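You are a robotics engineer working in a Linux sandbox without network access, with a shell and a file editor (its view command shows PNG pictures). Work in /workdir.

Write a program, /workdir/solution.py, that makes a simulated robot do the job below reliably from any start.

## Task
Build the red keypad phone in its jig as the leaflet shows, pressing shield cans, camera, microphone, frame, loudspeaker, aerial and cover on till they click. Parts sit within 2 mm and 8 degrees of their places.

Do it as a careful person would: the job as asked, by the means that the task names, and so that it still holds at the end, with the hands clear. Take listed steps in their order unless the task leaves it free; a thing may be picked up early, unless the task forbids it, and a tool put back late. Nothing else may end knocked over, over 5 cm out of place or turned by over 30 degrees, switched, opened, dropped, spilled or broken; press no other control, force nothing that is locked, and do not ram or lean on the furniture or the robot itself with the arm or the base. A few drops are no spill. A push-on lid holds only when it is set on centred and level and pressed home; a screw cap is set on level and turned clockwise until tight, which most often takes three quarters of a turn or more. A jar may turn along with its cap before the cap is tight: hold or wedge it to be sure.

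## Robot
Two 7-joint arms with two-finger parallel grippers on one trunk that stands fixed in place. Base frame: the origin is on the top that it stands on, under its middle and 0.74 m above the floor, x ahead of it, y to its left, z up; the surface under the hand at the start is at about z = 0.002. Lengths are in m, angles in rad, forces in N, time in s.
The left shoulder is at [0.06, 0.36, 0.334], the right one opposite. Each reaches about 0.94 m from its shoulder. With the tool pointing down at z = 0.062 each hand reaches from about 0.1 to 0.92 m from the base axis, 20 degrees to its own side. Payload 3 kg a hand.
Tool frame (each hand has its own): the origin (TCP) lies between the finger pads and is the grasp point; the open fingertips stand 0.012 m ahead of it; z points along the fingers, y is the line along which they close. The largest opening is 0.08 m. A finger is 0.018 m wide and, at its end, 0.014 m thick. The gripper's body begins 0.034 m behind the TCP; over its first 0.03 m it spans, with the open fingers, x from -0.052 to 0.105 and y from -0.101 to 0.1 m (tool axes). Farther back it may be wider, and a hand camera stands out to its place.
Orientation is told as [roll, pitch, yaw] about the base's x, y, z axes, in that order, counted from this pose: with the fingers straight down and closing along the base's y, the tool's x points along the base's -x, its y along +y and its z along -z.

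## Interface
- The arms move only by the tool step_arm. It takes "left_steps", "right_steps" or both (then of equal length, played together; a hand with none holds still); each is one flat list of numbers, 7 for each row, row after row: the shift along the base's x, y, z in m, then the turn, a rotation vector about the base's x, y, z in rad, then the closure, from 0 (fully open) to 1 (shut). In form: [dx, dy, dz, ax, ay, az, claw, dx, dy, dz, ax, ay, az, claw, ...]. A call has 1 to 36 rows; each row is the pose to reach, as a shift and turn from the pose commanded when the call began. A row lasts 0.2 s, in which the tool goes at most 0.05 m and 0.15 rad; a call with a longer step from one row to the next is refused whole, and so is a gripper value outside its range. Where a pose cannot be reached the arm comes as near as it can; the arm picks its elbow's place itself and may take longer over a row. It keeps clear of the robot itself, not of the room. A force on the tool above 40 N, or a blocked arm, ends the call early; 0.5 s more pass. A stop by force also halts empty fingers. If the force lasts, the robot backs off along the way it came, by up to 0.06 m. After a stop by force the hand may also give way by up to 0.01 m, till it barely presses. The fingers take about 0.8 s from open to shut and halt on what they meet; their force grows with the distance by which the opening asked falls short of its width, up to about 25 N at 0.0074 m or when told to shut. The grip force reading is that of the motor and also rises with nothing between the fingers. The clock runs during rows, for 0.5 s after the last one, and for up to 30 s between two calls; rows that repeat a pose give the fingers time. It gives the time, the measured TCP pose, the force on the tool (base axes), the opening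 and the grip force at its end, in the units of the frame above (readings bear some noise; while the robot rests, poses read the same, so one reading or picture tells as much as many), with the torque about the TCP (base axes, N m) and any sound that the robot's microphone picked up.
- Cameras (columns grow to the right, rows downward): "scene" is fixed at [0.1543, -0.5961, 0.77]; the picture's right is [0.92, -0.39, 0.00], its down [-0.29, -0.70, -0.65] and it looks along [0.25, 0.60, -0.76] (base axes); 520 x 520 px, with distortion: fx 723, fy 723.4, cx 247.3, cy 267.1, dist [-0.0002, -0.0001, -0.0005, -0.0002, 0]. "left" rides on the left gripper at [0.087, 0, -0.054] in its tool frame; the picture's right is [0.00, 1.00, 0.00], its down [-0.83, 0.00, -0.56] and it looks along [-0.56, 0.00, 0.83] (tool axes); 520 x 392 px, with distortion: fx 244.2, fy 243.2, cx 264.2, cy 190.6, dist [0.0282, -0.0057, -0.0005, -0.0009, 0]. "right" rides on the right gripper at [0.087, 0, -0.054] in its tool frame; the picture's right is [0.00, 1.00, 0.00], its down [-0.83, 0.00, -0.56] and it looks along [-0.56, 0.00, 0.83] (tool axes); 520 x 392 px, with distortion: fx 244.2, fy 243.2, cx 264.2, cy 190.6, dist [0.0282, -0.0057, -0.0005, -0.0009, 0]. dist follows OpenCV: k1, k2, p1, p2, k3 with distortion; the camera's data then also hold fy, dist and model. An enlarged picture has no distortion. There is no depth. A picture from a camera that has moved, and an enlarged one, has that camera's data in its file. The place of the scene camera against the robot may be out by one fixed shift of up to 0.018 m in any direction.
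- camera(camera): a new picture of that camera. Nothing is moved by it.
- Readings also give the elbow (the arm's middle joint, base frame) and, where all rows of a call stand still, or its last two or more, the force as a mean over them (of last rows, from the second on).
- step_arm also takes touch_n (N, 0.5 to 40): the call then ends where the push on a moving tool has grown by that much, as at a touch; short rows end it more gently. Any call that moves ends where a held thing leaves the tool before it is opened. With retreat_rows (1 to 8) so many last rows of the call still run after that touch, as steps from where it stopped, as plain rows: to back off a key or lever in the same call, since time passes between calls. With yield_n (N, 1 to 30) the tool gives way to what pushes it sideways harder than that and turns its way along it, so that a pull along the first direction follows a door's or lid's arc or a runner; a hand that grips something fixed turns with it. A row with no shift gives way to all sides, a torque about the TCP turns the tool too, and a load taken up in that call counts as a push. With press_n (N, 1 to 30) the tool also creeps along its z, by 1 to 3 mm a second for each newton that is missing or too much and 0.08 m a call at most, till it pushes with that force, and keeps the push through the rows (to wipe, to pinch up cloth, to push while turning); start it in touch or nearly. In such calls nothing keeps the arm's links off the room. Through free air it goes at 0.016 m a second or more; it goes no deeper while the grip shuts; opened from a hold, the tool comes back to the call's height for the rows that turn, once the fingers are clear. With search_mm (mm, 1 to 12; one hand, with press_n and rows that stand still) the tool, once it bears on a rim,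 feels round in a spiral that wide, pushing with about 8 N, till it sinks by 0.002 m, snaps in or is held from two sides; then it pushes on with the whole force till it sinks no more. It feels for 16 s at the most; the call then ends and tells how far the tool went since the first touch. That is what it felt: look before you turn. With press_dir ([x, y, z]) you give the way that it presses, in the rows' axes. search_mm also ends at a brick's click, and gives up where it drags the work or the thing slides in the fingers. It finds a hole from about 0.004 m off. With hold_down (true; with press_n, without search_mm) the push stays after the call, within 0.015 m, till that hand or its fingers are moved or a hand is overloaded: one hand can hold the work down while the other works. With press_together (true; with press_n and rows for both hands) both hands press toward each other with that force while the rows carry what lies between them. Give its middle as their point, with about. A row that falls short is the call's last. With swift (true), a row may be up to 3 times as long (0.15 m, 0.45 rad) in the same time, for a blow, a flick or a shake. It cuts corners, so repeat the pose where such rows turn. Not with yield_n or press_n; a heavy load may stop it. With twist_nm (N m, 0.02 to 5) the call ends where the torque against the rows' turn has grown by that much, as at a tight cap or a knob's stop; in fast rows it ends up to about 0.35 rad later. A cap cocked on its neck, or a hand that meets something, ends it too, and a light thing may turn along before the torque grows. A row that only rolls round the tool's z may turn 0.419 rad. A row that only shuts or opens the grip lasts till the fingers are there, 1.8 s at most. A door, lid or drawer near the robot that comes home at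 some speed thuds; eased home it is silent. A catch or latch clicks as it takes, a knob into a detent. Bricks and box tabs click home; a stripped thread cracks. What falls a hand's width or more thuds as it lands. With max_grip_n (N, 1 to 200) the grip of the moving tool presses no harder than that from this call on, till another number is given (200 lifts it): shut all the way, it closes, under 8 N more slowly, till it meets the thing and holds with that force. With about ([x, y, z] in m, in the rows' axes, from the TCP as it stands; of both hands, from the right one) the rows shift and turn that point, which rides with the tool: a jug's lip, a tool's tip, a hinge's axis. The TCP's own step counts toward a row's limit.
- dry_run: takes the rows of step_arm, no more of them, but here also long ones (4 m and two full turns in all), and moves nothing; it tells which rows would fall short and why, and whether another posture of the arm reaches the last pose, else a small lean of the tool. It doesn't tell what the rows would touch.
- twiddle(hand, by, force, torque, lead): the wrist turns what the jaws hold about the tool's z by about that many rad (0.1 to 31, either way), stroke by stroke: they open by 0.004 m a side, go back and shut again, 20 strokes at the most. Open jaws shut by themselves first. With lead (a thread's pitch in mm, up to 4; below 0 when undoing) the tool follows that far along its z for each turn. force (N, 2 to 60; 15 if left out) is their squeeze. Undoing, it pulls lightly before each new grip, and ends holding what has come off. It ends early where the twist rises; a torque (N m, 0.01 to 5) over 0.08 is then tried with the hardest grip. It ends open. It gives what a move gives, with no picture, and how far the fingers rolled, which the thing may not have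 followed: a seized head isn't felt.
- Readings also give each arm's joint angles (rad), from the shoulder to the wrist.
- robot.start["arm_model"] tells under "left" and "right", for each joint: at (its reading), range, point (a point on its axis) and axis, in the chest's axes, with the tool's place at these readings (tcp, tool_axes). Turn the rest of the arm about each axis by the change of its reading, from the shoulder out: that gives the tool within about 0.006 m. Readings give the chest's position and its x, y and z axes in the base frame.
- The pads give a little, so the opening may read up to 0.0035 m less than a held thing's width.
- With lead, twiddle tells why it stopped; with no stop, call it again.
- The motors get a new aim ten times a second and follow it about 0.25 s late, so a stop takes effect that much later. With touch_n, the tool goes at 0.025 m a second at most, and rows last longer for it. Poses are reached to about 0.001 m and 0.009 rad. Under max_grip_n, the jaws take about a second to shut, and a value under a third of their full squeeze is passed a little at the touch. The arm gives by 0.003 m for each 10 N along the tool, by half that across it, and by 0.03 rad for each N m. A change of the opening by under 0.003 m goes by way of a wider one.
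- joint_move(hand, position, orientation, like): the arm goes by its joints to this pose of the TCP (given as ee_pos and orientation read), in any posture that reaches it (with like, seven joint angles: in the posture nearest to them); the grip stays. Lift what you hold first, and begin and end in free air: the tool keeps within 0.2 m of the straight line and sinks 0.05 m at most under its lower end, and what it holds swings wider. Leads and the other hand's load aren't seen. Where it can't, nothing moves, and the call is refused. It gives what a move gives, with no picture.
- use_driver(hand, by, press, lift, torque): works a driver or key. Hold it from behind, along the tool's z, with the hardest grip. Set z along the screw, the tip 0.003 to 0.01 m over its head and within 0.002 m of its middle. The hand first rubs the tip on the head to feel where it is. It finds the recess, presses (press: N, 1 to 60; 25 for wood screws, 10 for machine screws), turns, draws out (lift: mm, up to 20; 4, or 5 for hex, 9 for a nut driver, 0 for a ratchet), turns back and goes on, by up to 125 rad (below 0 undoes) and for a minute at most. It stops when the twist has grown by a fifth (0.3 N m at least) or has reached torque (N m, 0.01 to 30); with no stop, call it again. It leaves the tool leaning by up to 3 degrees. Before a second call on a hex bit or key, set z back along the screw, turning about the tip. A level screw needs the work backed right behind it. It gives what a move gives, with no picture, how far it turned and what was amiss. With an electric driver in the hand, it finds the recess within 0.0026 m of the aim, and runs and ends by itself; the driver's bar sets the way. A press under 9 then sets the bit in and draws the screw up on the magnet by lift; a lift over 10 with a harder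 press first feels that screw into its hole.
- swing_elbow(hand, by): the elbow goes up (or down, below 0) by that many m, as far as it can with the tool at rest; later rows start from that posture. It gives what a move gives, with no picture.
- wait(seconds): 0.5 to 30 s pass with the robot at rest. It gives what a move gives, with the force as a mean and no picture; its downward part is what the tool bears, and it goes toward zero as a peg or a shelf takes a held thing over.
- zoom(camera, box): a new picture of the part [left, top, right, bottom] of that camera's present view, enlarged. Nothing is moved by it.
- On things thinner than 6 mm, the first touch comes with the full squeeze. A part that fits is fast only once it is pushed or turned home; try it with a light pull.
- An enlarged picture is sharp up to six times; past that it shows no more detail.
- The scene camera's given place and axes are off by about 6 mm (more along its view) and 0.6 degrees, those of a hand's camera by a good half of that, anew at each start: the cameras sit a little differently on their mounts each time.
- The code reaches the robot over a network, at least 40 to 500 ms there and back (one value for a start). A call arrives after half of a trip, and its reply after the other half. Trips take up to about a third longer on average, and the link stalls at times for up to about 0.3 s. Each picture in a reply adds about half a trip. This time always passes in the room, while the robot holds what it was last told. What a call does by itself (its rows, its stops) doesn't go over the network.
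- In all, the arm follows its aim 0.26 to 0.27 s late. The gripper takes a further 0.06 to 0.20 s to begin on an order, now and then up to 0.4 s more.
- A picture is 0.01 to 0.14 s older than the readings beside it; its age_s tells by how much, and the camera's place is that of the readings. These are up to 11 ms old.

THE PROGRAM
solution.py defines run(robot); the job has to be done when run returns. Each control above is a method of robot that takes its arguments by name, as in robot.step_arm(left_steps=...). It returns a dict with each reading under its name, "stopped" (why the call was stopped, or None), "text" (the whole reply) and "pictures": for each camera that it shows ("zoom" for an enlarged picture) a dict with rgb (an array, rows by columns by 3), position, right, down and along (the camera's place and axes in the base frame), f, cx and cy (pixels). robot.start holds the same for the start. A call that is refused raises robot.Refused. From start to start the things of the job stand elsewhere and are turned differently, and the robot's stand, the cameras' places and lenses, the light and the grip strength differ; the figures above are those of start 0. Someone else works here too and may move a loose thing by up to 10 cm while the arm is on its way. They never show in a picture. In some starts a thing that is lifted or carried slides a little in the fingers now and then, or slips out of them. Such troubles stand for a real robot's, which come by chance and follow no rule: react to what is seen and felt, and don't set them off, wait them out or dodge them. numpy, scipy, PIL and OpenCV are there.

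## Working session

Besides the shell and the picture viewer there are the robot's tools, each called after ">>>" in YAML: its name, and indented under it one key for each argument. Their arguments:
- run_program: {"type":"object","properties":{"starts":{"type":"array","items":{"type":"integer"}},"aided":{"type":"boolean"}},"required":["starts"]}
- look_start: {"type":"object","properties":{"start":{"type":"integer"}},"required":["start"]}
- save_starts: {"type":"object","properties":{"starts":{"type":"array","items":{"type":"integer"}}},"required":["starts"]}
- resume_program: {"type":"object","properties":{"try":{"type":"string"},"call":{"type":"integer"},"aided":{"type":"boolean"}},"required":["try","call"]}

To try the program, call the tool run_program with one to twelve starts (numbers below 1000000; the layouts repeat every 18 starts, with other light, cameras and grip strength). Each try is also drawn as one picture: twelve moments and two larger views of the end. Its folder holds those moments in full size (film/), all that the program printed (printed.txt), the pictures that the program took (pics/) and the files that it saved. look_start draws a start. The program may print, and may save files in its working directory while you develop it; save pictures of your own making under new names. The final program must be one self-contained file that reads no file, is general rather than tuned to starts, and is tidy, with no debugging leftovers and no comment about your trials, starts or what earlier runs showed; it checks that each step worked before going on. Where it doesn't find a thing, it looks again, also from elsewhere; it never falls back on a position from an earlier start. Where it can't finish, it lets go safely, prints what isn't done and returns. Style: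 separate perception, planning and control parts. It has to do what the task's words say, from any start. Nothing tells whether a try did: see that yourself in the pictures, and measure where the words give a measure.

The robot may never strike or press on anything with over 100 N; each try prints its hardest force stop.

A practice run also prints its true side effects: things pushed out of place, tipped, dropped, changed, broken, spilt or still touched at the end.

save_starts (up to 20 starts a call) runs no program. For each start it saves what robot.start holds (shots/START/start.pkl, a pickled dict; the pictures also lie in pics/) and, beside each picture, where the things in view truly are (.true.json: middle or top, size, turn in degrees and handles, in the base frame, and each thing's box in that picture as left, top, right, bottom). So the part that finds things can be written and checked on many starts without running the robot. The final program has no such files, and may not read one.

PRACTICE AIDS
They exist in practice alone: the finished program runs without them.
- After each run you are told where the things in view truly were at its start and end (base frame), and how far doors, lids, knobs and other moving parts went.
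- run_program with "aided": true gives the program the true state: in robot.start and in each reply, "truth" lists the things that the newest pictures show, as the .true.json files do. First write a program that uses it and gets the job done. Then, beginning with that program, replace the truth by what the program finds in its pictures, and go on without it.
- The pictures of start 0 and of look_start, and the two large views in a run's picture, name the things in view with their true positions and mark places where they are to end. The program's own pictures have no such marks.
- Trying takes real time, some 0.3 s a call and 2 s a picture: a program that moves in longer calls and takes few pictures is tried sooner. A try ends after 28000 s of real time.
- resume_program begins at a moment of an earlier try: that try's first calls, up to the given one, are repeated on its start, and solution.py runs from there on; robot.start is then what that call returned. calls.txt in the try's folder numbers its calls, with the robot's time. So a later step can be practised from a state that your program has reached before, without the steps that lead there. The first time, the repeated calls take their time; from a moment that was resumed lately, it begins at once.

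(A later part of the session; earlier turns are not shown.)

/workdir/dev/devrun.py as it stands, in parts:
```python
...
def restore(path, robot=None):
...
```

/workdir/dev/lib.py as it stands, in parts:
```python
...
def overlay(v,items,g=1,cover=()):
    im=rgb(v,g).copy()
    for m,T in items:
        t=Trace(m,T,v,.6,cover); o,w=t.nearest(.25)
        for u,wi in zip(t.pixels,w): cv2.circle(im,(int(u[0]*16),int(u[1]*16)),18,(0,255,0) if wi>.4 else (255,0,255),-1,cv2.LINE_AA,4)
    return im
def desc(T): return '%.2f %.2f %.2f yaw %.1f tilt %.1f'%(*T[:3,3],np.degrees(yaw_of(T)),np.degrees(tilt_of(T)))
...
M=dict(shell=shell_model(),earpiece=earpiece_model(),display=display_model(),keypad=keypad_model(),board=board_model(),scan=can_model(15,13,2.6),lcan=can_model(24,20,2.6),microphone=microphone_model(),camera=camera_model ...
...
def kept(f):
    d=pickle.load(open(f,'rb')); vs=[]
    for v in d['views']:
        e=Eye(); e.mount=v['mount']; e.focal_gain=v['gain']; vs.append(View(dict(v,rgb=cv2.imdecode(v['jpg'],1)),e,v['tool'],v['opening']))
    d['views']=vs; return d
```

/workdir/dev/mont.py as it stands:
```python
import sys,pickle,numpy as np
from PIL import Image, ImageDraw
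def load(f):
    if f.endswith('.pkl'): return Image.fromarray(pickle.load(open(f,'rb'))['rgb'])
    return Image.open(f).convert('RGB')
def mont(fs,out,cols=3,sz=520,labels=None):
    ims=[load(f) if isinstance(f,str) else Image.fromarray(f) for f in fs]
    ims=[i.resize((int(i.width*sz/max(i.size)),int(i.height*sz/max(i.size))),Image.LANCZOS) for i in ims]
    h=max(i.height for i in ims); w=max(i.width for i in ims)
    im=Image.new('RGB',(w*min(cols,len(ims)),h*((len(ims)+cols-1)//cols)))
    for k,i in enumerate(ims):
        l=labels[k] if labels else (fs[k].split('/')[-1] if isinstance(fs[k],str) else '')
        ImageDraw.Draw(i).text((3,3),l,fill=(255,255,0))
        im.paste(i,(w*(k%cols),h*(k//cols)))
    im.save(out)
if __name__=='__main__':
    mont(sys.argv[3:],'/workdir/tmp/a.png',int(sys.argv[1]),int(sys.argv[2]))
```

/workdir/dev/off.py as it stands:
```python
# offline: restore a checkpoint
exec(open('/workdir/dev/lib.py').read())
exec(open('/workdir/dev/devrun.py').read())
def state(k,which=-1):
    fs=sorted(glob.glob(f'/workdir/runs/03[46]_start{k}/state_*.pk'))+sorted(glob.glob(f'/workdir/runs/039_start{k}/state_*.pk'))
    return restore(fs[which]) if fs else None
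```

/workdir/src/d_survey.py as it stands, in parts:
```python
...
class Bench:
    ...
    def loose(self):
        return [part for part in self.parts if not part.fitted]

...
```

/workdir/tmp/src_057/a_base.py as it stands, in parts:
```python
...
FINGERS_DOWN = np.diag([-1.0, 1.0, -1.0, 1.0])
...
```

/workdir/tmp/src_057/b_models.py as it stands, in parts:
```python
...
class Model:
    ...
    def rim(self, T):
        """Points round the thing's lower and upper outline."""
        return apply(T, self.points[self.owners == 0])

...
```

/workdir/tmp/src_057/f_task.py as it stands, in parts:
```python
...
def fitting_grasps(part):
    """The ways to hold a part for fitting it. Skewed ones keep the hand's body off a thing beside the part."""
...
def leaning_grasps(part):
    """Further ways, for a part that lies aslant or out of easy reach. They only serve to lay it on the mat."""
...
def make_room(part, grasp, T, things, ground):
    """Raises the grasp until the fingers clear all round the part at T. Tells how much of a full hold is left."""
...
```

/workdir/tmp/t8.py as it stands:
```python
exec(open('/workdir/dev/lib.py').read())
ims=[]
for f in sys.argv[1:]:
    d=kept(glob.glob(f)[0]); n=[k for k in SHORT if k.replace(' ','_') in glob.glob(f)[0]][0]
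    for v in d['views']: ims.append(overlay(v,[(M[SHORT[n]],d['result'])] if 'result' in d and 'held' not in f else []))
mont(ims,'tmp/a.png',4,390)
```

```bash
cd /workdir; sed -n '/== circuit board/,$p' runs/057_start26/printed.txt | head -40 | cut -c1-170; ls runs/057_start26 | grep -E "board|state" | tr '\n' ' '; python tmp/t8.py "runs/057_start26/023_*" "runs/057_start26/024_*"
```

```text
== circuit board clock 372.8
 -- try circuit board true [221 304  15] yaw -78.0 tilt 0 call 267 real 316
  plan circuit board 221.17 303.79 13.10 yaw -78.0 tilt 0.0 direct ('right', 0, 'cost 6.5 open 55 turn 0', '0.00 15.00 11.80 yaw -90.0 tilt 0.0')
   steep 0.54 0.13 -0.32 0.00 yaw 0.2 tilt 0.0
   found 220.78 303.69 13.00 yaw -77.9 tilt 0.1 sup 0.85 like 0.87
  plan circuit board 220.75 303.76 13.10 yaw -77.9 tilt 0.0 direct ('right', 0, 'cost 6.6 open 55 turn 0', '0.00 15.00 11.80 yaw -90.0 tilt 0.0')
   before grip [-0.09 -0.25  0.  ] sup 0.81 F 1.2
   held [-0.07  0.08  0.19] [-0.    0.46  0.02] sup 0.83 w 49.30
    low 2 floor 37
      stopped stopped (right hand): the held thing left the tool; the commanded pose is now the measured one at call 285 joint_move
stopped (right hand): the held thing left the tool; the commanded pose is now the measured one
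== circuit board clock 404.4
 -- try circuit board true [310  76  11] yaw -90.0 tilt 17 call 287 real 337
   RESULT circuit board [-2.07 -1.41 -7.9 ] [ -7.37   0.63 -10.14] misfit 0.00 0.00 sup 0.31 like 0.42
the circuit board has not gone into its place
== circuit board clock 411.1
 -- try circuit board true [310  76  11] yaw -90.0 tilt 17 call 293 real 342
  plan circuit board 314.74 19.86 17.00 yaw -90.2 tilt 0.0 aside None
   steep 0.16 -49.76 -5.40 0.00 yaw -0.8 tilt 0.0
   found 310.43 75.41 9.55 yaw -90.1 tilt 17.5 sup 0.87 like 0.93
  plan circuit board 310.43 75.41 9.55 yaw -90.1 tilt 17.5 aside None
there is no way to grip the circuit board
== circuit board clock 423.2
 -- try circuit board true [310  76  11] yaw -90.0 tilt 17 call 299 real 373
  plan circuit board 310.43 75.41 9.55 yaw -90.1 tilt 17.5 aside None
   steep 0.64 0.04 0.08 -0.01 yaw 0.0 tilt 0.0
   found 310.55 75.49 9.36 yaw -90.1 tilt 17.3 sup 0.89 like 0.93
  plan circuit board 310.55 75.49 9.36 yaw -90.1 tilt 17.3 aside None
there is no way to grip the circuit board
== circuit board clock 453.8
 -- try circuit board true [310  76  11] yaw -90.0 tilt 17 call 305 real 411
  plan circuit board 310.55 75.49 9.36 yaw -90.1 tilt 17.3 aside None
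   steep 0.64 0.05 -0.09 -0.01 yaw 0.0 tilt 0.0
   found 310.47 75.31 9.33 yaw -90.1 tilt 17.4 sup 0.88 like 0.94
  plan circuit board 310.47 75.31 9.33 yaw -90.1 tilt 17.4 aside None
there is no way to grip the circuit board
== circuit board clock 483.7
 -- try circuit board true [310  76  11] yaw -90.0 tilt 17 call 311 real 455
  plan circuit board 310.47 75.31 9.33 yaw -90.1 tilt 17.4 aside None
   steep 0.62 -0.12 -0.02 0.04 yaw 0.0 tilt 0.0
019_found_circuit_board.pkl 020_held_circuit_board.pkl 021_set_circuit_board.pkl 022_steep_circuit_board.pkl 023_found_circuit_board.pkl 024_found_circuit_board.pkl 025_found_circuit_board.pkl 026_found_circuit_board.pkl 027_found_circuit_board.pkl 028_found_circuit_board.pkl 029_found_circuit_board.pkl 030_found_circuit_board.pkl 031_found_circuit_board.pkl 032_found_circuit_board.pkl 033_found_circuit_board.pkl 034_found_circuit_board.pkl 035_found_circuit_board.pkl 036_found_circuit_board.pkl state_0116.pk state_0147.pk state_0195.pk state_0234.pk state_0267.pk state_0287.pk state_0293.pk state_0299.pk state_0305.pk state_0311.pk state_0317.pk state_0323.pk state_0329.pk state_0335.pk state_0341.pk state_0347.pk state_0353.pk state_0359.pk state_0365.pk state_0371.pk 
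```

```bash
cd /workdir; cat src/f_plan.py
```

```text
# ======================================================================================
# Planning: keeping clear. Arms are balls; all clearances are counted beyond a margin.
# ======================================================================================

TIP = 12.3  # from the TCP to the fingertips
TRAVEL_HEIGHT = 55.0  # of the TCP: the fingertips then clear all that lies flat on the bench
ROOM_MARGIN, SELF_MARGIN = 3.0, 18.0
UPRIGHT_FOREARM = 240.0  # about this far from the shoulder
CLUTTER = 17.0  # the height of things that lie about
HAND_BALLS = np.array([(0, y, -68, 34) for y in (-68, -34, 0, 34, 68)]
                      + [(x, y, -46, 12) for x in (-16, 16) for y in (-89, 89)]
                      + [(92, 0, -65, 21), (95, 11, -52, 9), (95, -11, -52, 9), (55, 0, -88, 20)]
                      + [(-38, 0, -61, 22), (0, -64, -128, 28)]
                      + [(0, 0, -125, 50), (0, 0, -165, 50), (0, 0, -235, 50)])
FINGER_BALLS = np.array([(0, y, z, r) for y in (-44, 0, 44) for z, r in ((-24, 16), (0, 11))])
FINGER_CORNERS = np.array([(x, y, TIP) for x in (-9, 9) for y in (-54, 54)])
NOBODY = np.array([[[0, 0, 1e4, 0]]])


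class Room:
    """The walls, and a height map of what stands tall on the bench."""

    CELL = 5.0
    CORNER = np.array([50.0, -800.0, 0.0])
    SHAPE = (150, 360, 76)

    def __init__(self):
        self.ground = np.moveaxis(np.indices(self.SHAPE[:2]), 0, -1) * self.CELL + self.CORNER[:2]
        self.far_wall = self.left_wall = self.heights = self.distances = None
        self.clutter = np.full(self.SHAPE[:2], CLUTTER)

    def furnish(self, far_wall, left_wall, heights):
        self.far_wall, self.left_wall, self.heights = far_wall, left_wall, heights
        free = np.arange(self.SHAPE[2]) * self.CELL >= heights[..., None]
        self.distances = (distance_transform_edt(free).astype(np.float32) - 0.5) * self.CELL

    def strew(self, things, ground):
        """Notes how low a small ball may come over what lies flat on the bench."""
        self.clutter = np.where(ground.green_mat[ground.cell_of(self.ground)], CLUTTER, ground.height_at(self.ground))
        for model, T in things:
            self.clutter = np.maximum(self.clutter, top_of(model, T) - beyond(model, T, self.ground).clip(0) ** 2 / 40)

    def over_clutter(self, points):
        cells = np.moveaxis((points - self.CORNER)[..., :2] / self.CELL, -1, 0)
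        return points[..., 2] - map_coordinates(self.clutter, cells, order=0, mode="nearest")

    def distance(self, points):
        cells = np.moveaxis((points - self.CORNER) / self.CELL, -1, 0)
        things = map_coordinates(self.distances, cells, order=1, mode="nearest")
        return np.minimum(things, np.minimum(self.far_wall - points[..., 0], self.left_wall - points[..., 1]))


def gaps(a, b):
    """Least distance between two sets of balls (n, k, 4), for each of the n postures."""
    apart = np.linalg.norm(a[:, :, None, :3] - b[:, None, :, :3], axis=-1)
    return (apart - a[:, :, None, 3] - b[:, None, :, 3]).min((1, 2))


def track(first, last, bow, long_way):
    """Tool poses from the first to the last. The line's middle is shifted by the bow; the turn may go the long way round."""
    start, end = (levelled_tool(T) for T in (first, last))
    turn, line = wrap(yaw_of(end @ FINGERS_DOWN) - yaw_of(start @ FINGERS_DOWN)), (end - start)[:3, 3]
    turn -= 2 * np.pi * np.sign(turn) * long_way
    for share in np.linspace(0, 1, int((np.linalg.norm(line) + 2 * np.linalg.norm(bow)) / 40 + abs(turn) / 0.3) + 2):
        T = moved(start, np.r_[share * line + np.sin(np.pi * share) * bow, share * turn * UP])
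        yield T @ between(inverse(start) @ first, inverse(end) @ last, share)


class Planner:
    """Chooses postures for one arm, and ways between them."""

    def __init__(self, kinematics, room, mast, scene_camera):
        self.kinematics, self.room = kinematics, room
        x, y, top = kinematics.shoulder
        self.stand = np.array([(x, y, top - depth, 80 if depth >= 200 else 58) for depth in range(0, 330, 40)]
                              + [(*mast[:2], z, 30) for z in range(20, 700, 35)] + [(mast[0] + 50, mast[1], 50, 35)]
                              + [(*scene_camera, 50)])[None]
        self.other = NOBODY
        self.load, self.floor = np.zeros((0, 4)), TRAVEL_HEIGHT
        self.refused = np.full((1, 7), 9.0)  # postures that the robot would not take
        self.missed = []  # tool poses to which the arm did not get
        self.visited = []  # postures that it has come through, the latest first
        self.random = np.random.default_rng(0)

    def carry(self, points=(), floor=TRAVEL_HEIGHT):
        """Takes account of a load, given by points in the tool's frame, and of the height that it needs of the TCP."""
        self.load, self.floor = np.array([(*point, 5) for point in points]).reshape(-1, 4), floor

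    def shun(self, q):
        self.refused = np.vstack([self.refused, q])

    def is_open(self, points):
        """Whether nothing tall stands at the points."""
        balls = np.c_[points, np.zeros(len(points))][None]
        return self.room.distance(points).min() > 0 and gaps(balls, self.stand).min() > 0

    def balls(self, q):
        """Balls (n, k, 4) of the upper arm, of the forearm with the hand, and of the fingers; and the tool poses."""
        points, axes, tools = self.kinematics.forward(q)
        shoulder, upper, elbow, wrist = (points[:, i] for i in (1, 2, 3, 4))

        def ball(centre, radius):
            return np.c_[centre, np.full(len(centre), radius)]

        def carried(local):
            centres = np.einsum("nij,kj->nki", tools[:, :3, :3], local[:, :3]) + tools[:, None, :3, 3]
            return np.dstack([centres, np.tile(local[:, 3], (len(tools), 1))])

        inner = [ball(joint + side * axes[:, i], 62) for joint, i in ((shoulder, 1), (elbow, 3)) for side in (-60, 60)]
        inner += [ball(shoulder + share * (upper - shoulder), 62) for share in (0.4, 0.7)]
        outer = [ball(wrist + share * (elbow - wrist), 60) for share in (0, 0.55, 0.75)]
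        outer += [ball(wrist + share * (elbow - wrist) - 72 * axes[:, 5], 52) for share in (0, 0.25)]
        outer = np.concatenate([np.stack(outer, 1), carried(HAND_BALLS)], axis=1)
        return np.stack(inner, 1), outer, carried(np.vstack([FINGER_BALLS, self.load])), tools

    def body(self, q):
        """The balls that the other arm keeps clear of; it gives the shoulder's housings a wide berth."""
        points, axes, _ = self.kinematics.forward(q)
        housings = [[(*points[0, 1] + side * axes[0, 1] + 30 * UP, 88) for side in (-80, 80)]]
        return np.concatenate([*self.balls(q)[:3], self.stand[:, :9], housings], axis=1) + [0, 0, 0, 10]

    def clearance(self, q):
        """Clearances (n, 2) from the room and from the robot itself, and the tool poses."""
        inner, outer, fingers, tools = self.balls(q)
        whole = np.concatenate([inner, outer, fingers], axis=1)
        room = (self.room.distance(whole[..., :3]) - np.where(whole[..., 3] > 40, 1.15, 1) * whole[..., 3]).min(1)
        room = np.minimum(room, (self.room.over_clutter(outer[..., :3]) - outer[..., 3]).min(1))
        hand = np.concatenate([outer[:, 5:], fingers], axis=1)
        own = [gaps(whole[:, 6:], self.stand), gaps(hand, inner[:, [0, 1, 4, 5]]) + 15,
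               gaps(inner[:, 2:], self.stand[:, 9:]), gaps(whole, self.other),
               SELF_MARGIN + 100 * (np.abs(np.atleast_2d(q)[:, None] - self.refused).max(-1).min(1) - 0.2)]
        return np.c_[room - ROOM_MARGIN, np.min(own, axis=0) - SELF_MARGIN], tools

    def postures(self, T):
        """The clear postures that reach T, and how awkward each is."""
        q = self.kinematics.postures(T)
        joint_room = self.kinematics.joint_room(q)
        q, joint_room = q[joint_room > 0.03], joint_room[joint_room > 0.03]
        if not len(q):
            return q, np.zeros(0)
        clear = self.clearance(q)[0]
        snug = (clear - [0, 12]).min(1)
        elbow = self.kinematics.forward(q)[0][:, 3] - self.kinematics.shoulder
        outward = unit((T[:3, 3] - self.kinematics.shoulder) * [1, 1, 0])
        cost = (np.abs(np.cross(outward, elbow)[:, 2]) / 100 + np.maximum(60 - elbow[:, 2], 0) / 50
                + 4 * np.maximum(1 - joint_room / 0.25, 0) ** 2 + 4 * np.maximum(1 - snug / 35, 0) ** 2 + np.maximum(-snug, 0) / 3
                + 0.5 * np.abs(q[:, 4]) + np.maximum(np.abs(q[:, 2]) - 0.8, 0))
        cost += sum(12 for missed in self.missed if np.all(np.abs(missed - T) < [0.15, 0.15, 0.15, 10]))
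        return q[clear.min(1) > 0], cost[clear.min(1) > 0]

    def rate(self, poses, then=()):
        """Postures for the first pose from which the others follow by short moves, and the cost of each.

        The cost includes that of the poses to which a load then goes, best without the wrist turning over.
        """
        q, cost = self.postures(poses[-1])
        for T in poses[-2::-1]:
            if not len(q):
                break
            before, own = self.postures(T)
            step = np.abs(before[:, None] - q).max(-1)
            onward = np.where(step < 0.45, cost + 3 * step, np.inf).min(1)
            q, cost = before[onward < np.inf], ((own + onward) / 2)[onward < np.inf]
        if len(q) and len(then):
            later, own = self.rate(then)
            cost = cost + (own + 2.5 * np.maximum(np.abs(q[:, None, 4] - later[:, 4]) - 1.2, 0)).min(1, initial=np.inf)
        return q, cost

    def effort(self, poses, then=()):
        return self.rate(poses, then)[1].min(initial=np.inf)

    def is_free(self, start, goal, berth):
        """Whether turning the joints evenly keeps clear, stays high, and keeps near the straight line.

        Away from its ends, the way gives the room a berth.
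        """
        turn = np.abs(goal - start).max()
        shares = np.linspace(0, 1, int(turn / 0.025) + 3)[:, None]
        clear, tools = self.clearance(start + shares * (goal - start))
        path = tools[:, :3, 3]
        lowest = path[:, 2] + (tools[:, 2, :3] @ (self.load[:, :3] if len(self.load) else FINGER_CORNERS).T).min(1)
        off_line = np.linalg.norm(path - path[0] - shares * (path[-1] - path[0]), axis=1)
        wanted = np.minimum(clear[0] + 2 * berth * turn * shares, clear[-1] + 2 * berth * turn * (1 - shares))
        return (np.all(clear > np.minimum(wanted, berth) - 1) and off_line.max() < 150
                and path[:, 2].min() > min(path[[0, -1], 2]) - 40 and lowest.min() > min(*lowest[[0, -1]], TRAVEL_HEIGHT - TIP) - 2.5
                and (-tools[:, 2, 2]).min() > min(-tools[0, 2, 2], -tools[-1, 2, 2], 0.8) - 0.1)

    def is_even(self, start, goal):
        """Whether turning the joints evenly keeps the tool's height and slope."""
        shares = np.linspace(0, 1, 7)[:, None]
        levels = self.kinematics.forward(start + shares * (goal - start))[2][:, 2]
        return np.all(np.abs(levels - levels[0] - shares * (levels[-1] - levels[0])) < [0.03, 0.03, 0.03, 7])

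    def waypoints(self, start, goal, spread, count):
        """Clear postures scattered round the way between two others, with the fingers down."""
        found = []
        for share in self.random.uniform(-0.2, 1.2, count).clip(0, 1):
            middle = start + share * (goal - start)
            first, there, last = self.kinematics.forward([start, middle, goal])[2]
            spot = first[:3, 3] + share * (last[:3, 3] - first[:3, 3]) + self.random.normal(0, spread, 3) * [1, 1, 0]
            height = max(spot[2], self.floor + 4) + abs(self.random.normal(0, 1.5 * spread))
            yaw = yaw_of(there @ FINGERS_DOWN) + self.random.normal(0, spread / 100)
            q, cost = self.postures(tool_down(*spot[:2], height, yaw))
            if len(q):
                found += [q[np.argmin(np.linalg.norm(q - near, axis=1) + 0.15 * cost)] for near in (start, middle, goal)]
        return np.unique(np.reshape(found, (-1, 7)), axis=0)

    def route(self, start, goal, berth, spread, count):
        """The shortest free chain of postures to the goal, over scattered waypoints; None where there is none."""
        nodes = np.vstack([start, goal, *self.visited[:count // 2], self.waypoints(start, goal, spread, count)])
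        lengths = np.linalg.norm((nodes[:, None] - nodes) * [1, 1, 1, 1, 1, 1, 0.5], axis=-1)
        lengths = 0.4 + lengths + 0.1 * lengths**2
        free = set()
        for _ in range(4 * count + 1):
            total, onward = dijkstra(lengths, indices=1, return_predecessors=True)
            if np.isinf(total[0]):
                return None
            chain = [0]
            while chain[-1] != 1:
                chain.append(onward[chain[-1]])
            for a, b in zip(chain, chain[1:]):
                if (a, b) not in free and not self.is_free(nodes[a], nodes[b], berth):
                    lengths[a, b] = lengths[b, a] = np.inf
                    break
                free.add((a, b))
            else:
                return list(nodes[chain[1:]])
        return None

    def even_route(self, start, goals, cost, roundabout):
        """A way to the best of the goals on which a load stays low and level; None where there is none.

        A roundabout one may pass where the forearm stands upright, as only there can the wrist turn over.
        """
        first, last = self.kinematics.forward([start, goals[0]])[2]
        middle = ((first + last)[:3, 3] / 2 - self.kinematics.shoulder) * [1, 1, 0]
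        bows = [share * unit(middle) - middle for share in (UPRIGHT_FOREARM - 30, UPRIGHT_FOREARM + 20)] + [60 * unit(middle)]
        detours = itertools.product([np.zeros(3), *bows], (False, True)) if roundabout else [(np.zeros(3), False)]
        found = [self.postures(T) for detour in detours for T in track(first, last, *detour)]
        nodes = np.vstack([start, goals, *(q for q, _ in found)])
        awkward = np.concatenate([[0], cost, *(own for _, own in found)])
        tree = cKDTree(nodes)
        steps = tree.sparse_distance_matrix(tree, 0.38, output_type="coo_matrix")
        steps.data = (steps.data + 0.01) * (1 + np.minimum(awkward[steps.col], 12) / 4)
        total, before = dijkstra(steps, indices=0, return_predecessors=True)
        total = total[1:len(goals) + 1] + 1.5 * cost
        if np.isinf(total.min()):
            return None
        chain = [1 + total.argmin()]
        while chain[-1]:
            chain.append(before[chain[-1]])
        way = [nodes[chain.pop()]]
        while chain:
            onward = (i for i, q in enumerate(nodes[chain]) if self.is_even(way[-1], q)
                      and self.is_free(way[-1], q, 12 * (i < len(chain) - 2)))
            i = next(onward, None)
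            if i is None:
                return None
            way.append(nodes[chain[i]])
            del chain[i:]
        return way[1:]

    def way_to(self, start, poses, then=()):
        """Postures that lead to the first of the poses; None where there are none."""
        goals, cost = self.rate(poses, then)
        if len(self.load) and len(goals):
            for roundabout in (False, True):
                way = self.even_route(start, goals, cost, roundabout)
                log("    low", way and len(way), "floor %.0f" % self.floor)
                if way:
                    return way
        cost = cost + 0.6 * np.linalg.norm(goals - start, axis=1)
        for _ in range(4):
            if not np.isfinite(cost).any():
                break
            goal = goals[cost.argmin()]
            for search in ((20, 0, 0), (20, 25, 8), (20, 70, 25), (10, 25, 10), (0, 100, 70)):
                way = self.route(start, goal, *search)
                if way:
                    return way
            cost[np.abs(goals - goal).max(1) < 0.3] = np.inf
        return None
```

View /workdir/tmp/a.png

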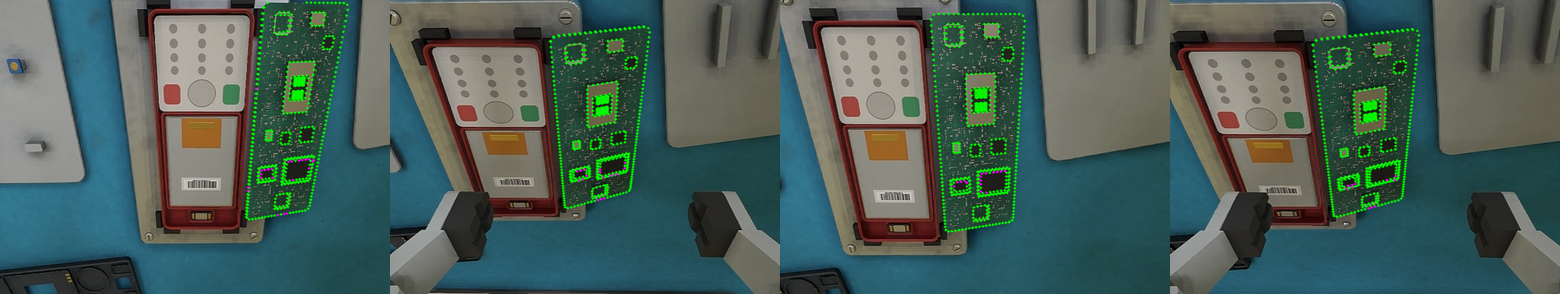

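```bash
cd /workdir; cat > tmp/t17.py <<'E'
exec(open('dev/off.py').read())
b=restore('runs/057_start26/state_0347.pk'); part=b.bench.loose()[0]; print(part.name,desc(part.pose), desc(b.bench.jig.pose))
things=b.bench.things(but=[part]); g=b.bench.ground
for p in b.bench.parts+b.bench.trays: print(p.name,desc(p.pose))
rows=[]
for gr in [*fitting_grasps(part),*leaning_grasps(part)]:
    s=make_room(part,gr,part.pose,things,g); rows.append((s,gr.cost,gr.opening,desc(gr.hold@gr.skew@FINGERS_DOWN)))
for r in sorted(rows,reverse=True)[:8]: print(r)
print(part.model.rim(part.pose)[:,2].min(),part.model.rim(part.pose)[:,2].max())
E
python tmp/t17.py; sed -n 136,177p src/b_models.py; sed -n 215,266p src/b_models.py
```

```text
circuit board 310.49 75.45 9.66 yaw -90.0 tilt 17.5 315.20 20.05 2.00 yaw -90.1 tilt 0.0
front shell 314.74 19.86 12.00 yaw -90.2 tilt 0.0
earpiece 369.04 19.70 13.70 yaw -90.2 tilt 0.0
display 331.84 19.81 13.90 yaw -90.2 tilt 0.0
keypad 276.80 20.31 12.20 yaw -90.5 tilt 0.0
circuit board 310.49 75.45 9.66 yaw -90.0 tilt 17.5
small shield can 322.58 -180.24 11.30 yaw -89.5 tilt 0.0
large shield can 187.00 148.08 2.00 yaw -141.5 tilt 0.0
microphone 275.93 -82.91 13.10 yaw -89.4 tilt 0.0
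camera 323.33 -222.95 13.10 yaw -89.4 tilt 0.0
inner frame 445.95 -96.14 2.00 yaw 6.9 tilt 0.0
aerial 228.94 -147.65 13.10 yaw -89.5 tilt 0.0
vibration motor 276.94 -179.19 13.10 yaw -89.5 tilt 0.0
loudspeaker 276.49 -129.52 13.10 yaw -89.5 tilt 0.0
SIM card 229.52 -211.65 13.10 yaw -89.3 tilt 0.0
torch 228.24 -86.12 13.10 yaw -88.1 tilt 0.0
earphone jack 277.30 -223.30 13.10 yaw -88.9 tilt 0.0
battery 428.60 -206.97 2.00 yaw -78.5 tilt 0.0
back cover 488.43 -322.60 2.00 yaw -85.6 tilt 0.0
wide tray 235.58 223.99 2.00 yaw -80.0 tilt 0.0
small tray 276.05 -154.22 2.00 yaw -89.5 tilt 0.0
(np.float64(0.0), np.float64(29.176821255026347), np.float64(56.0), '3.70 46.33 20.85 yaw 81.4 tilt 54.0')
(np.float64(0.0), np.float64(29.16383106500399), np.float64(56.0), '3.70 36.34 20.88 yaw -81.4 tilt 54.0')
(np.float64(0.0), np.float64(29.112038323557982), np.float64(56.0), '3.70 -36.34 20.62 yaw 81.4 tilt 54.0')
(np.float64(0.0), np.float64(29.099048133535625), np.float64(56.0), '3.70 -46.33 20.65 yaw -81.4 tilt 54.0')
(np.float64(0.0), np.float64(29.00671747828462), np.float64(56.0), '3.70 45.43 21.55 yaw 82.2 tilt 50.3')
(np.float64(0.0), np.float64(28.99294172360399), np.float64(56.0), '3.70 37.23 21.58 yaw -82.2 tilt 50.3')
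(np.float64(0.0), np.float64(28.941934546816256), np.float64(56.0), '3.70 -37.23 21.32 yaw 82.2 tilt 50.3')
(np.float64(0.0), np.float64(28.928158792135626), np.float64(56.0), '3.70 -45.43 21.35 yaw -82.2 tilt 50.3')
1.98781070623866 18.29199236496142


def jig_model():
    patches = [Patch(box(0, 0, 91.8, 161.8, 6), 9.45, (154, 151, 142))]
    for sx, sy in itertools.product((-1, 1), repeat=2):
        for thickness, top in ((4.6, 12.4), (2.4, 14.5)):
            patches += [Patch(box(sx * (32 - thickness / 2), sy * 58.3, thickness, 12), top, BLACK, foot=10),
                        Patch(box(sx * 21.4, sy * (69 - thickness / 2), 12, thickness), top, BLACK, foot=10)]
    return Model(patches, symmetry=2)


def tray_model(width):
    return Model([Patch(box(0, 0, width, 146, 8), 4, (150, 155, 155))], symmetry=2)


def shell_model():
    return Model(
        [Patch(box(0, 0, 54, 128, 4.5), 7.2, RED, foot=0.3), Patch(box(0, 0, 50.8, 124.8, 3), 1.2, RED, lip=6.5)]
        + pocket(box(0, 17.1, 47.6, 63.6, 2.5), box(0, 17.1, 43.7, 59.6, 0.8), 4.8, 1.2, RED, RED)
        + pocket(box(0, 54.3, 18.2, 10.2, 2.5), box(0, 54.3, 15.6, 7.6, 1.3), 4.8, 1.2, RED, RED)
        + [Patch(box(0, 18.6, 37.9, 50.8, 0.8), 1.4, (40, 41, 35)), Patch(box(0, 54.3, 9.6, 1.5, 0.7), 1.3, BLACK),
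           Patch(box(0, -38.6, 42.6, 40.7), 0.6)])


def earpiece_model():
    return Model([Patch(box(0, 0, 15, 7, 1), 2.6, BLACK, foot=0), Patch(box(0, 0, 8, 5, 0.6), 2.8, STEEL),
                  Patch(box(-5.7, 0, 1.4, 4), 2.9, GOLD), Patch(box(5.7, 0, 1.4, 4), 2.9, GOLD)], symmetry=2)


def display_model():
    return Model([Patch(box(0, 0, 43, 59, 0.8), 2.4, (142, 140, 130), foot=0),
                  Patch(box(0, 13.2, 26, 9), 2.45, WHITE), Patch(box(0, -19.8, 24, 17.6), 2.45, (160, 105, 48)),
                  Patch(box(0, -24.6, 16, 3.7), 3.2, GOLD)])


def keypad_model():
    domes = [Patch(disc(x, y, 4.3), 4.7, (132, 132, 121)) for x in (-15, 0, 15) for y in (1.7, -4.4, -11, -17.6)]
    return Model([Patch(box(0, 0, 49.7, 46.8, 3), 4.5, (180, 180, 170), foot=2.4),
                  Patch(box(-17, 14, 9.5, 10.7, 2.5), 4.7, (70, 131, 90)),
                  Patch(box(17, 14, 9.5, 10.7, 2.5), 4.7, (167, 81, 76))] + domes)


        [Patch(box(0, 0, 50, 124, 3), 6.3, BLACK, foot=0.1), Patch(box(0, 0, 47.4, 121.6, 2), 3.8, BLACK, lip=6.9)]
        + [patch for outer, inner, top in rims for patch in pocket(outer, inner, top, 3.8, BLACK, BLACK)]
        + [Patch(box(0, 50, 12, 12), 3.8), Patch(box(0, -22, 16, 26.1), 3.8),
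           Patch(np.array([(8.1, -12.6), (12.1, -9), (8.1, -9)]), 3.85, WHITE)]
        + [Patch(box(x, 6.9, 1.9, 3.8), 4, GOLD) for x in (-15, -11.5, -8)])


def aerial_model():
    bars = [(-10.4, 2.5, 14), (-12, -2.5, 11), (-10.4, 0, 8), (-2, 0, 4.8)]
    posts = [(-16.8, 0, 6), (-7, -1.25, 3.5), (-3.9, 1.25, 3.5)]
    trace = [box(s * x, s * y, w, 1.1) for x, y, w in bars for s in (-1, 1)]
    trace += [box(s * x, s * y, 1.1, h) for x, y, h in posts for s in (-1, 1)]
    return Model([Patch(box(0, 0, 40, 9, 1), 4, BLACK, foot=0)] + [Patch(t, 4.1, (175, 124, 85)) for t in trace],
                 symmetry=2)


def motor_model():
    return Model([Patch(disc(0, 0, 10), 2.8, STEEL, foot=0), Patch(disc(0, 0, 7.2), 3.1, (181, 160, 75))], symmetry=0)


def loudspeaker_model():
    return Model([Patch(disc(0, 0, 24), 4, BLACK, foot=0), Patch(disc(0, 0, 15), 5.3, STEEL)], symmetry=0)


def sim_model():
    outline = np.array([(7.5, -12.5), (7.5, 9.5), (4.5, 12.5), (-7.5, 12.5), (-7.5, -12.5)])
    return Model([Patch(outline, 0.8, (207, 179, 64), foot=0)])


def torch_model():
    return Model([Patch(box(0, 0, 10, 9, 1), 5.6, WHITE, foot=0), Patch(disc(0, 0, 3), 5.8, (196, 184, 102))],
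                 symmetry=2)


def jack_model():
    pads = [Patch(box(x, y, 1.1, 2.2), 5.1, (210, 165, 80)) for x in (-2, 2) for y in (-3, 3)]
    return Model([Patch(box(0, 0, 7, 13, 0.5), 5, (194, 114, 59), foot=0)] + pads, symmetry=2)


def battery_model():
    contacts = [Patch(box(x, 23.6, 2.3, 6.3), 6.6, GOLD) for x in (-15, -11.5, -8)]
    return Model([Patch(box(0, 0, 40, 55, 0.8), 6.5, (48, 70, 104), foot=0),
                  Patch(box(0, 22.5, 38, 8.3), 6.55, WHITE)] + contacts)


def cover_model():
    slots = [Patch(box(-7.8, 26.2 + 3.2 * k, w, 1.2, 0.6), 11.6, BLACK) for k, w in
             ((-2, 12), (-1, 17), (0, 19), (1, 17), (2, 12))]
    return Model([Patch(box(0, 0, 54, 128, 4.5), 10.7, RED, foot=0), Patch(box(0, 50.2, 13, 13, 3), 11.6, BLACK),
                  Patch(disc(15, 54.1, 7), 11.6, WHITE)] + slots)
```

```bash
cd /workdir; sed -n '/== keypad/,$p' runs/057_start58/printed.txt | head -50 | cut -c1-190; ls runs/057_start58 | grep -E "keypad|state" | tr '\n' ' '; for r in 055_start40 054_start22 047_start4; do echo $r;  sed -n '/== keypad/,/== circuit/p' runs/$r/printed.txt | grep -E "plan|before|found|held|release" | cut -c1-190; done
```

```text
== keypad clock 294.6
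 -- try keypad true [107 477  15] yaw -98.0 tilt 1 call 240 real 287
  plan keypad 106.30 477.30 13.10 yaw -98.5 tilt 0.0 aside ('left', 1, 'cost 17.5 open 53 turn 0', '-15.76 0.00 14.28 yaw 0.0 tilt 26.0')
   steep 0.81 -0.80 0.53 -0.00 yaw -0.0 tilt 0.0
   found 106.67 477.54 12.39 yaw -98.4 tilt 0.8 sup 0.91 like 1.00
  haul None [11.79 29.75  0.  ]
  plan keypad 106.91 478.61 13.10 yaw -98.8 tilt 0.0 aside ('left', 1, 'cost 17.3 open 53 turn 0', '-15.76 0.00 14.28 yaw 0.0 tilt 26.0')
   before grip [-2.39 -0.66 -0.  ] sup 0.49 F 0.8
the keypad has moved
== keypad clock 318.5
 -- try keypad true [107 477  15] yaw -98.0 tilt 1 call 255 real 305
  plan keypad 106.91 478.61 13.10 yaw -98.8 tilt 0.0 aside ('left', 1, 'cost 17.9 open 53 turn 0', '-21.09 0.00 13.56 yaw 180.0 tilt 48.0')
   steep 0.78 1.22 0.02 -0.00 yaw 0.5 tilt 0.0
   found 106.39 477.54 12.26 yaw -98.4 tilt 0.8 sup 0.82 like 1.00
  haul None [12.05 29.64  0.  ]
  plan keypad 107.86 477.98 13.10 yaw -98.8 tilt 0.0 aside ('left', 1, 'cost 17.9 open 53 turn 0', '-21.09 0.00 13.56 yaw 180.0 tilt 48.0')
   before grip [ 1.11 -1.35 -0.  ] sup 0.86 F -0.1
the keypad has moved
== keypad clock 350.3
 -- try keypad true [107 477  15] yaw -98.0 tilt 1 call 274 real 329
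  plan keypad 107.86 477.98 13.10 yaw -98.8 tilt 0.0 aside ('left', 1, 'cost 21.3 open 53 turn 0', '-15.76 0.00 14.28 yaw 0.0 tilt 26.0')
   steep 0.81 0.12 -1.24 -0.00 yaw 0.2 tilt 0.0
   found 106.31 477.49 12.23 yaw -98.4 tilt 0.7 sup 0.90 like 1.00
  haul None [11.73 29.77  0.  ]
  plan keypad 106.70 478.84 13.10 yaw -98.9 tilt 0.0 aside ('left', 1, 'cost 21.3 open 53 turn 0', '-15.76 0.00 14.28 yaw 0.0 tilt 26.0')
   before grip [-2.13 -0.44 -0.  ] sup 0.50 F 0.2
the keypad has moved
== keypad clock 376.2
 -- try keypad true [107 477  15] yaw -98.0 tilt 1 call 291 real 351
  plan keypad 106.70 478.84 13.10 yaw -98.9 tilt 0.0 aside ('left', 1, 'cost 21.8 open 53 turn 0', '-21.09 0.00 13.56 yaw 180.0 tilt 48.0')
   steep 0.75 1.59 0.62 -0.00 yaw 0.5 tilt 0.0
   found 106.74 477.32 12.30 yaw -98.4 tilt 1.0 sup 0.88 like 1.00
  haul None [12.08 29.63  0.  ]
  plan keypad 107.91 477.79 13.10 yaw -98.8 tilt 0.0 aside ('left', 1, 'cost 21.9 open 53 turn 0', '-21.09 0.00 13.56 yaw 180.0 tilt 48.0')
   before grip [ 1.01 -1.26 -0.  ] sup 0.84 F 0.0
the keypad has moved
== keypad clock 408.8
 -- try keypad true [107 477  15] yaw -98.0 tilt 1 call 310 real 376
  plan keypad 107.91 477.79 13.10 yaw -98.8 tilt 0.0 aside ('left', 1, 'cost 25.3 open 53 turn 0', '-15.76 0.00 14.28 yaw 0.0 tilt 26.0')
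   steep 0.82 -0.20 -1.16 -0.00 yaw 0.2 tilt 0.0
   found 106.66 477.92 12.76 yaw -98.4 tilt 0.9 sup 0.90 like 1.00
  haul None [11.78 29.75  0.  ]
  plan keypad 106.80 478.44 13.10 yaw -98.9 tilt 0.0 aside ('left', 1, 'cost 25.3 open 53 turn 0', '-15.76 0.00 14.28 yaw 0.0 tilt 26.0')
   before grip [-2.88 -0.96 -0.  ] sup 0.48 F -0.2
the keypad has moved
== keypad clock 434.9
 -- try keypad true [107 477  15] yaw -98.0 tilt 1 call 327 real 397
  plan keypad 106.80 478.44 13.10 yaw -98.9 tilt 0.0 aside ('left', 1, 'cost 25.9 open 53 turn 0', '-21.09 0.00 13.56 yaw 180.0 tilt 48.0')
   steep 0.76 1.37 0.43 -0.00 yaw 0.5 tilt 0.0
   found 106.66 477.16 12.26 yaw -98.4 tilt 1.0 sup 0.89 like 1.00
017_found_keypad.pkl 018_moved_keypad.pkl 019_found_keypad.pkl 020_moved_keypad.pkl 021_found_keypad.pkl 022_moved_keypad.pkl 023_found_keypad.pkl 024_moved_keypad.pkl 025_found_keypad.pkl 026_moved_keypad.pkl 027_found_keypad.pkl 028_moved_keypad.pkl 029_found_keypad.pkl 030_moved_keypad.pkl 031_found_keypad.pkl 032_moved_keypad.pkl 033_found_keypad.pkl 034_found_keypad.pkl 035_found_keypad.pkl 036_found_keypad.pkl 037_found_keypad.pkl 038_found_keypad.pkl 039_found_keypad.pkl 040_found_keypad.pkl state_0084.pk state_0121.pk state_0163.pk state_0205.pk state_0240.pk state_0255.pk state_0274.pk state_0291.pk state_0310.pk state_0327.pk state_0346.pk state_0363.pk state_0382.pk state_0390.pk state_0396.pk state_0402.pk state_0408.pk state_0414.pk state_0420.pk state_0426.pk 055_start40
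  plan keypad 106.52 477.70 13.10 yaw -98.6 tilt 0.0 aside ('left', 1, 'cost 17.4 open 53 turn 0', '-15.76 0.00 14.28 yaw 0.0 tilt 26.0')
   found 106.41 477.39 12.54 yaw -98.4 tilt 0.8 sup 0.91 like 1.00
  plan keypad 106.42 478.23 13.10 yaw -98.9 tilt 0.0 aside ('left', 1, 'cost 17.4 open 53 turn 0', '-15.76 0.00 14.28 yaw 0.0 tilt 26.0')
   before grip [-3.99 -0.14 -0.  ] sup 0.55 F -0.5
  plan keypad 106.42 478.23 13.10 yaw -98.9 tilt 0.0 aside ('left', 1, 'cost 17.9 open 53 turn 0', '-21.09 0.00 13.56 yaw 180.0 tilt 48.0')
   found 107.04 477.52 12.73 yaw -98.5 tilt 1.0 sup 0.92 like 1.00
  plan keypad 107.47 477.85 13.10 yaw -98.8 tilt 0.0 aside ('left', 1, 'cost 18.0 open 53 turn 0', '-21.09 0.00 13.56 yaw 180.0 tilt 48.0')
   before grip [ 0.87 -0.56 -0.  ] sup 0.83 F -0.6
   held [1.94 0.81 0.09] [-1.08 -0.53 -0.09] sup 0.95 w 45.90
   held [0.04 0.01 0.16] [-0.09 -0.51  0.01] sup 0.96 w 45.90
   release at [ 0.   -0.    6.95] F -1.0
  plan keypad 240.09 470.39 8.91 yaw -90.0 tilt 16.0 aside ('left', 1, 'cost 9.1 open 53 turn 0', '2.79 -0.00 13.80 yaw 180.0 tilt 16.1')
   found 240.15 470.90 1.95 yaw -90.2 tilt 0.2 sup 0.96 like 1.00
  plan keypad 240.17 471.01 2.00 yaw -90.2 tilt 0.0 direct ('left', 0, 'cost 13.4 open 55 turn 0', '0.00 0.00 15.00 yaw -90.0 tilt 0.0')
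   before grip [ 0.12 -0.61  0.  ] sup 0.90 F 0.5
   held [-0.35  0.42  0.2 ] [ 0.01 -0.03 -0.39] sup 0.88 w 48.90
   held [-0.    0.06 -0.01] [-0.09  0.02  0.  ] sup 0.88 w 48.90
   release at [0. 0. 5.] F -0.1
054_start22
  plan keypad 106.94 477.24 13.10 yaw -98.4 tilt 0.0 aside ('left', 1, 'cost 17.4 open 53 turn 0', '-15.76 0.00 14.28 yaw 0.0 tilt 26.0')
   found 106.96 477.39 12.62 yaw -98.3 tilt 0.9 sup 0.93 like 1.00
  plan keypad 107.05 478.08 13.10 yaw -98.7 tilt 0.0 aside ('left', 1, 'cost 17.3 open 53 turn 0', '-15.76 0.00 14.28 yaw 0.0 tilt 26.0')
   before grip [-2.08 -0.07 -0.  ] sup 0.65 F -0.6
  plan keypad 107.05 478.08 13.10 yaw -98.7 tilt 0.0 aside ('left', 1, 'cost 17.9 open 53 turn 0', '-21.09 0.00 13.56 yaw 180.0 tilt 48.0')
   found 106.58 477.11 12.26 yaw -98.3 tilt 0.8 sup 0.88 like 1.00
  plan keypad 107.82 477.62 13.10 yaw -98.6 tilt 0.0 aside ('left', 1, 'cost 18.0 open 53 turn 0', '-21.09 0.00 13.56 yaw 180.0 tilt 48.0')
   before grip [ 0.62 -1.06 -0.  ] sup 0.88 F 0.3
   held [ 0.4   0.82 -0.4 ] [-0.75 -0.09 -0.31] sup 0.96 w 46.20
   held [-0.03  0.    0.17] [-0.06  0.16  0.01] sup 0.97 w 46.20
   release at [0.   0.   7.48] F -0.8
  plan keypad 240.30 469.82 9.66 yaw -89.9 tilt 17.2 aside ('left', 1, 'cost 9.2 open 53 turn 0', '2.94 -0.00 13.99 yaw 180.0 tilt 17.3')
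   found 240.82 471.11 2.04 yaw -91.0 tilt 0.3 sup 0.96 like 1.00
  plan keypad 240.76 471.13 2.00 yaw -91.0 tilt 0.0 direct ('left', 0, 'cost 13.3 open 55 turn 0', '0.00 0.00 15.00 yaw -90.0 tilt 0.0')
   before grip [ 0.34 -0.35  0.  ] sup 0.90 F 0.4
   held [-0.09  0.22  0.66] [-0.33  0.91 -0.05] sup 0.89 w 48.90
      stopped stopped (left hand): the held thing left the tool; the commanded pose is now the measured one at call 328 joint_move
stopped (left hand): the held thing left the tool; the commanded pose is now the measured one
  plan keypad 227.94 376.39 13.20 yaw -90.1 tilt 0.0 aside None
   found 235.36 395.73 19.59 yaw -90.1 tilt 6.8 sup 0.96 like 1.00
  plan keypad 235.36 395.73 19.59 yaw -90.1 tilt 6.8 direct ('left', 0, 'cost 20.2 open 55 turn 0', '0.00 0.00 15.00 yaw -90.0 tilt 0.0')
   before grip [ 0.12 -0.01 -0.  ] sup 0.90 F -0.2
   held [-0.39 -0.31  0.1 ] [ 0.18  0.8  -0.05] sup 0.88 w 49.10
   held [-0.01 -0.   -0.02] [0.03 0.05 0.03] sup 0.89 w 49.10
   release at [ 0.   -0.    5.03] F -0.2
047_start4
  plan keypad 106.64 477.50 13.10 yaw -98.5 tilt 0.0 aside ('left', 1, 'cost 17.4 open 53 turn 0', '-15.76 0.00 14.28 yaw 0.0 tilt 26.0')
   found 106.51 477.47 12.78 yaw -98.4 tilt 0.8 sup 0.91 like 1.00
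  plan keypad 106.66 478.01 13.10 yaw -98.7 tilt 0.0 aside ('left', 1, 'cost 17.3 open 53 turn 0', '-15.76 0.00 14.28 yaw 0.0 tilt 26.0')
   before grip [-1.92  0.14 -0.  ] sup 0.66 F 0.4
  plan keypad 106.66 478.01 13.10 yaw -98.7 tilt 0.0 aside ('left', 1, 'cost 17.8 open 53 turn 0', '-21.09 0.00 13.56 yaw 180.0 tilt 48.0')
   found 106.85 477.33 12.59 yaw -98.4 tilt 1.0 sup 0.92 like 1.00
  plan keypad 107.53 477.70 13.10 yaw -98.7 tilt 0.0 aside ('left', 1, 'cost 17.8 open 53 turn 0', '-21.09 0.00 13.56 yaw 180.0 tilt 48.0')
   before grip [ 0.64 -0.97 -0.  ] sup 0.88 F 0.6
   held [1.69 1.18 0.33] [ 1.17  0.27 -0.11] sup 0.96 w 46.40
   held [-0.01  0.02  0.12] [ 0.01 -0.08  0.  ] sup 0.97 w 46.40
   release at [ 0.   -0.    7.68] F -0.1
  plan keypad 240.06 469.97 9.73 yaw -90.1 tilt 17.6 aside ('left', 1, 'cost 9.5 open 53 turn 0', '2.85 -0.00 14.01 yaw 180.0 tilt 17.7')
   found 240.11 471.92 2.12 yaw -90.2 tilt 0.1 sup 0.94 like 1.00
  plan keypad 240.24 472.01 2.00 yaw -90.2 tilt 0.0 direct ('left', 0, 'cost 13.3 open 55 turn 0', '0.00 0.00 15.00 yaw -90.0 tilt 0.0')
   before grip [ 0.4  -0.52  0.  ] sup 0.92 F -1.1
   held [-0.31  0.37  0.42] [-0.1   0.7  -0.18] sup 0.89 w 49.30
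   held [ 0.01 -0.08 -0.05] [ 0.06  0.04 -0.02] sup 0.88 w 49.30
   release at [0.   0.   5.62] F -0.5
```

```bash
cd /workdir; cat > tmp/t18.py <<'E'
exec(open('/workdir/dev/lib.py').read())
ims=[]
for n in (17,18,20):
    f=glob.glob(f'runs/057_start58/{n:03d}_*.pkl')[0]; d=kept(f)
    for v in d['views']: ims.append(overlay(v,[(M['keypad'],d.get('result',d['T']))],1.3))
mont(ims,'tmp/a.png',4,390)
E
python tmp/t18.py
```

```text
(no output)
```

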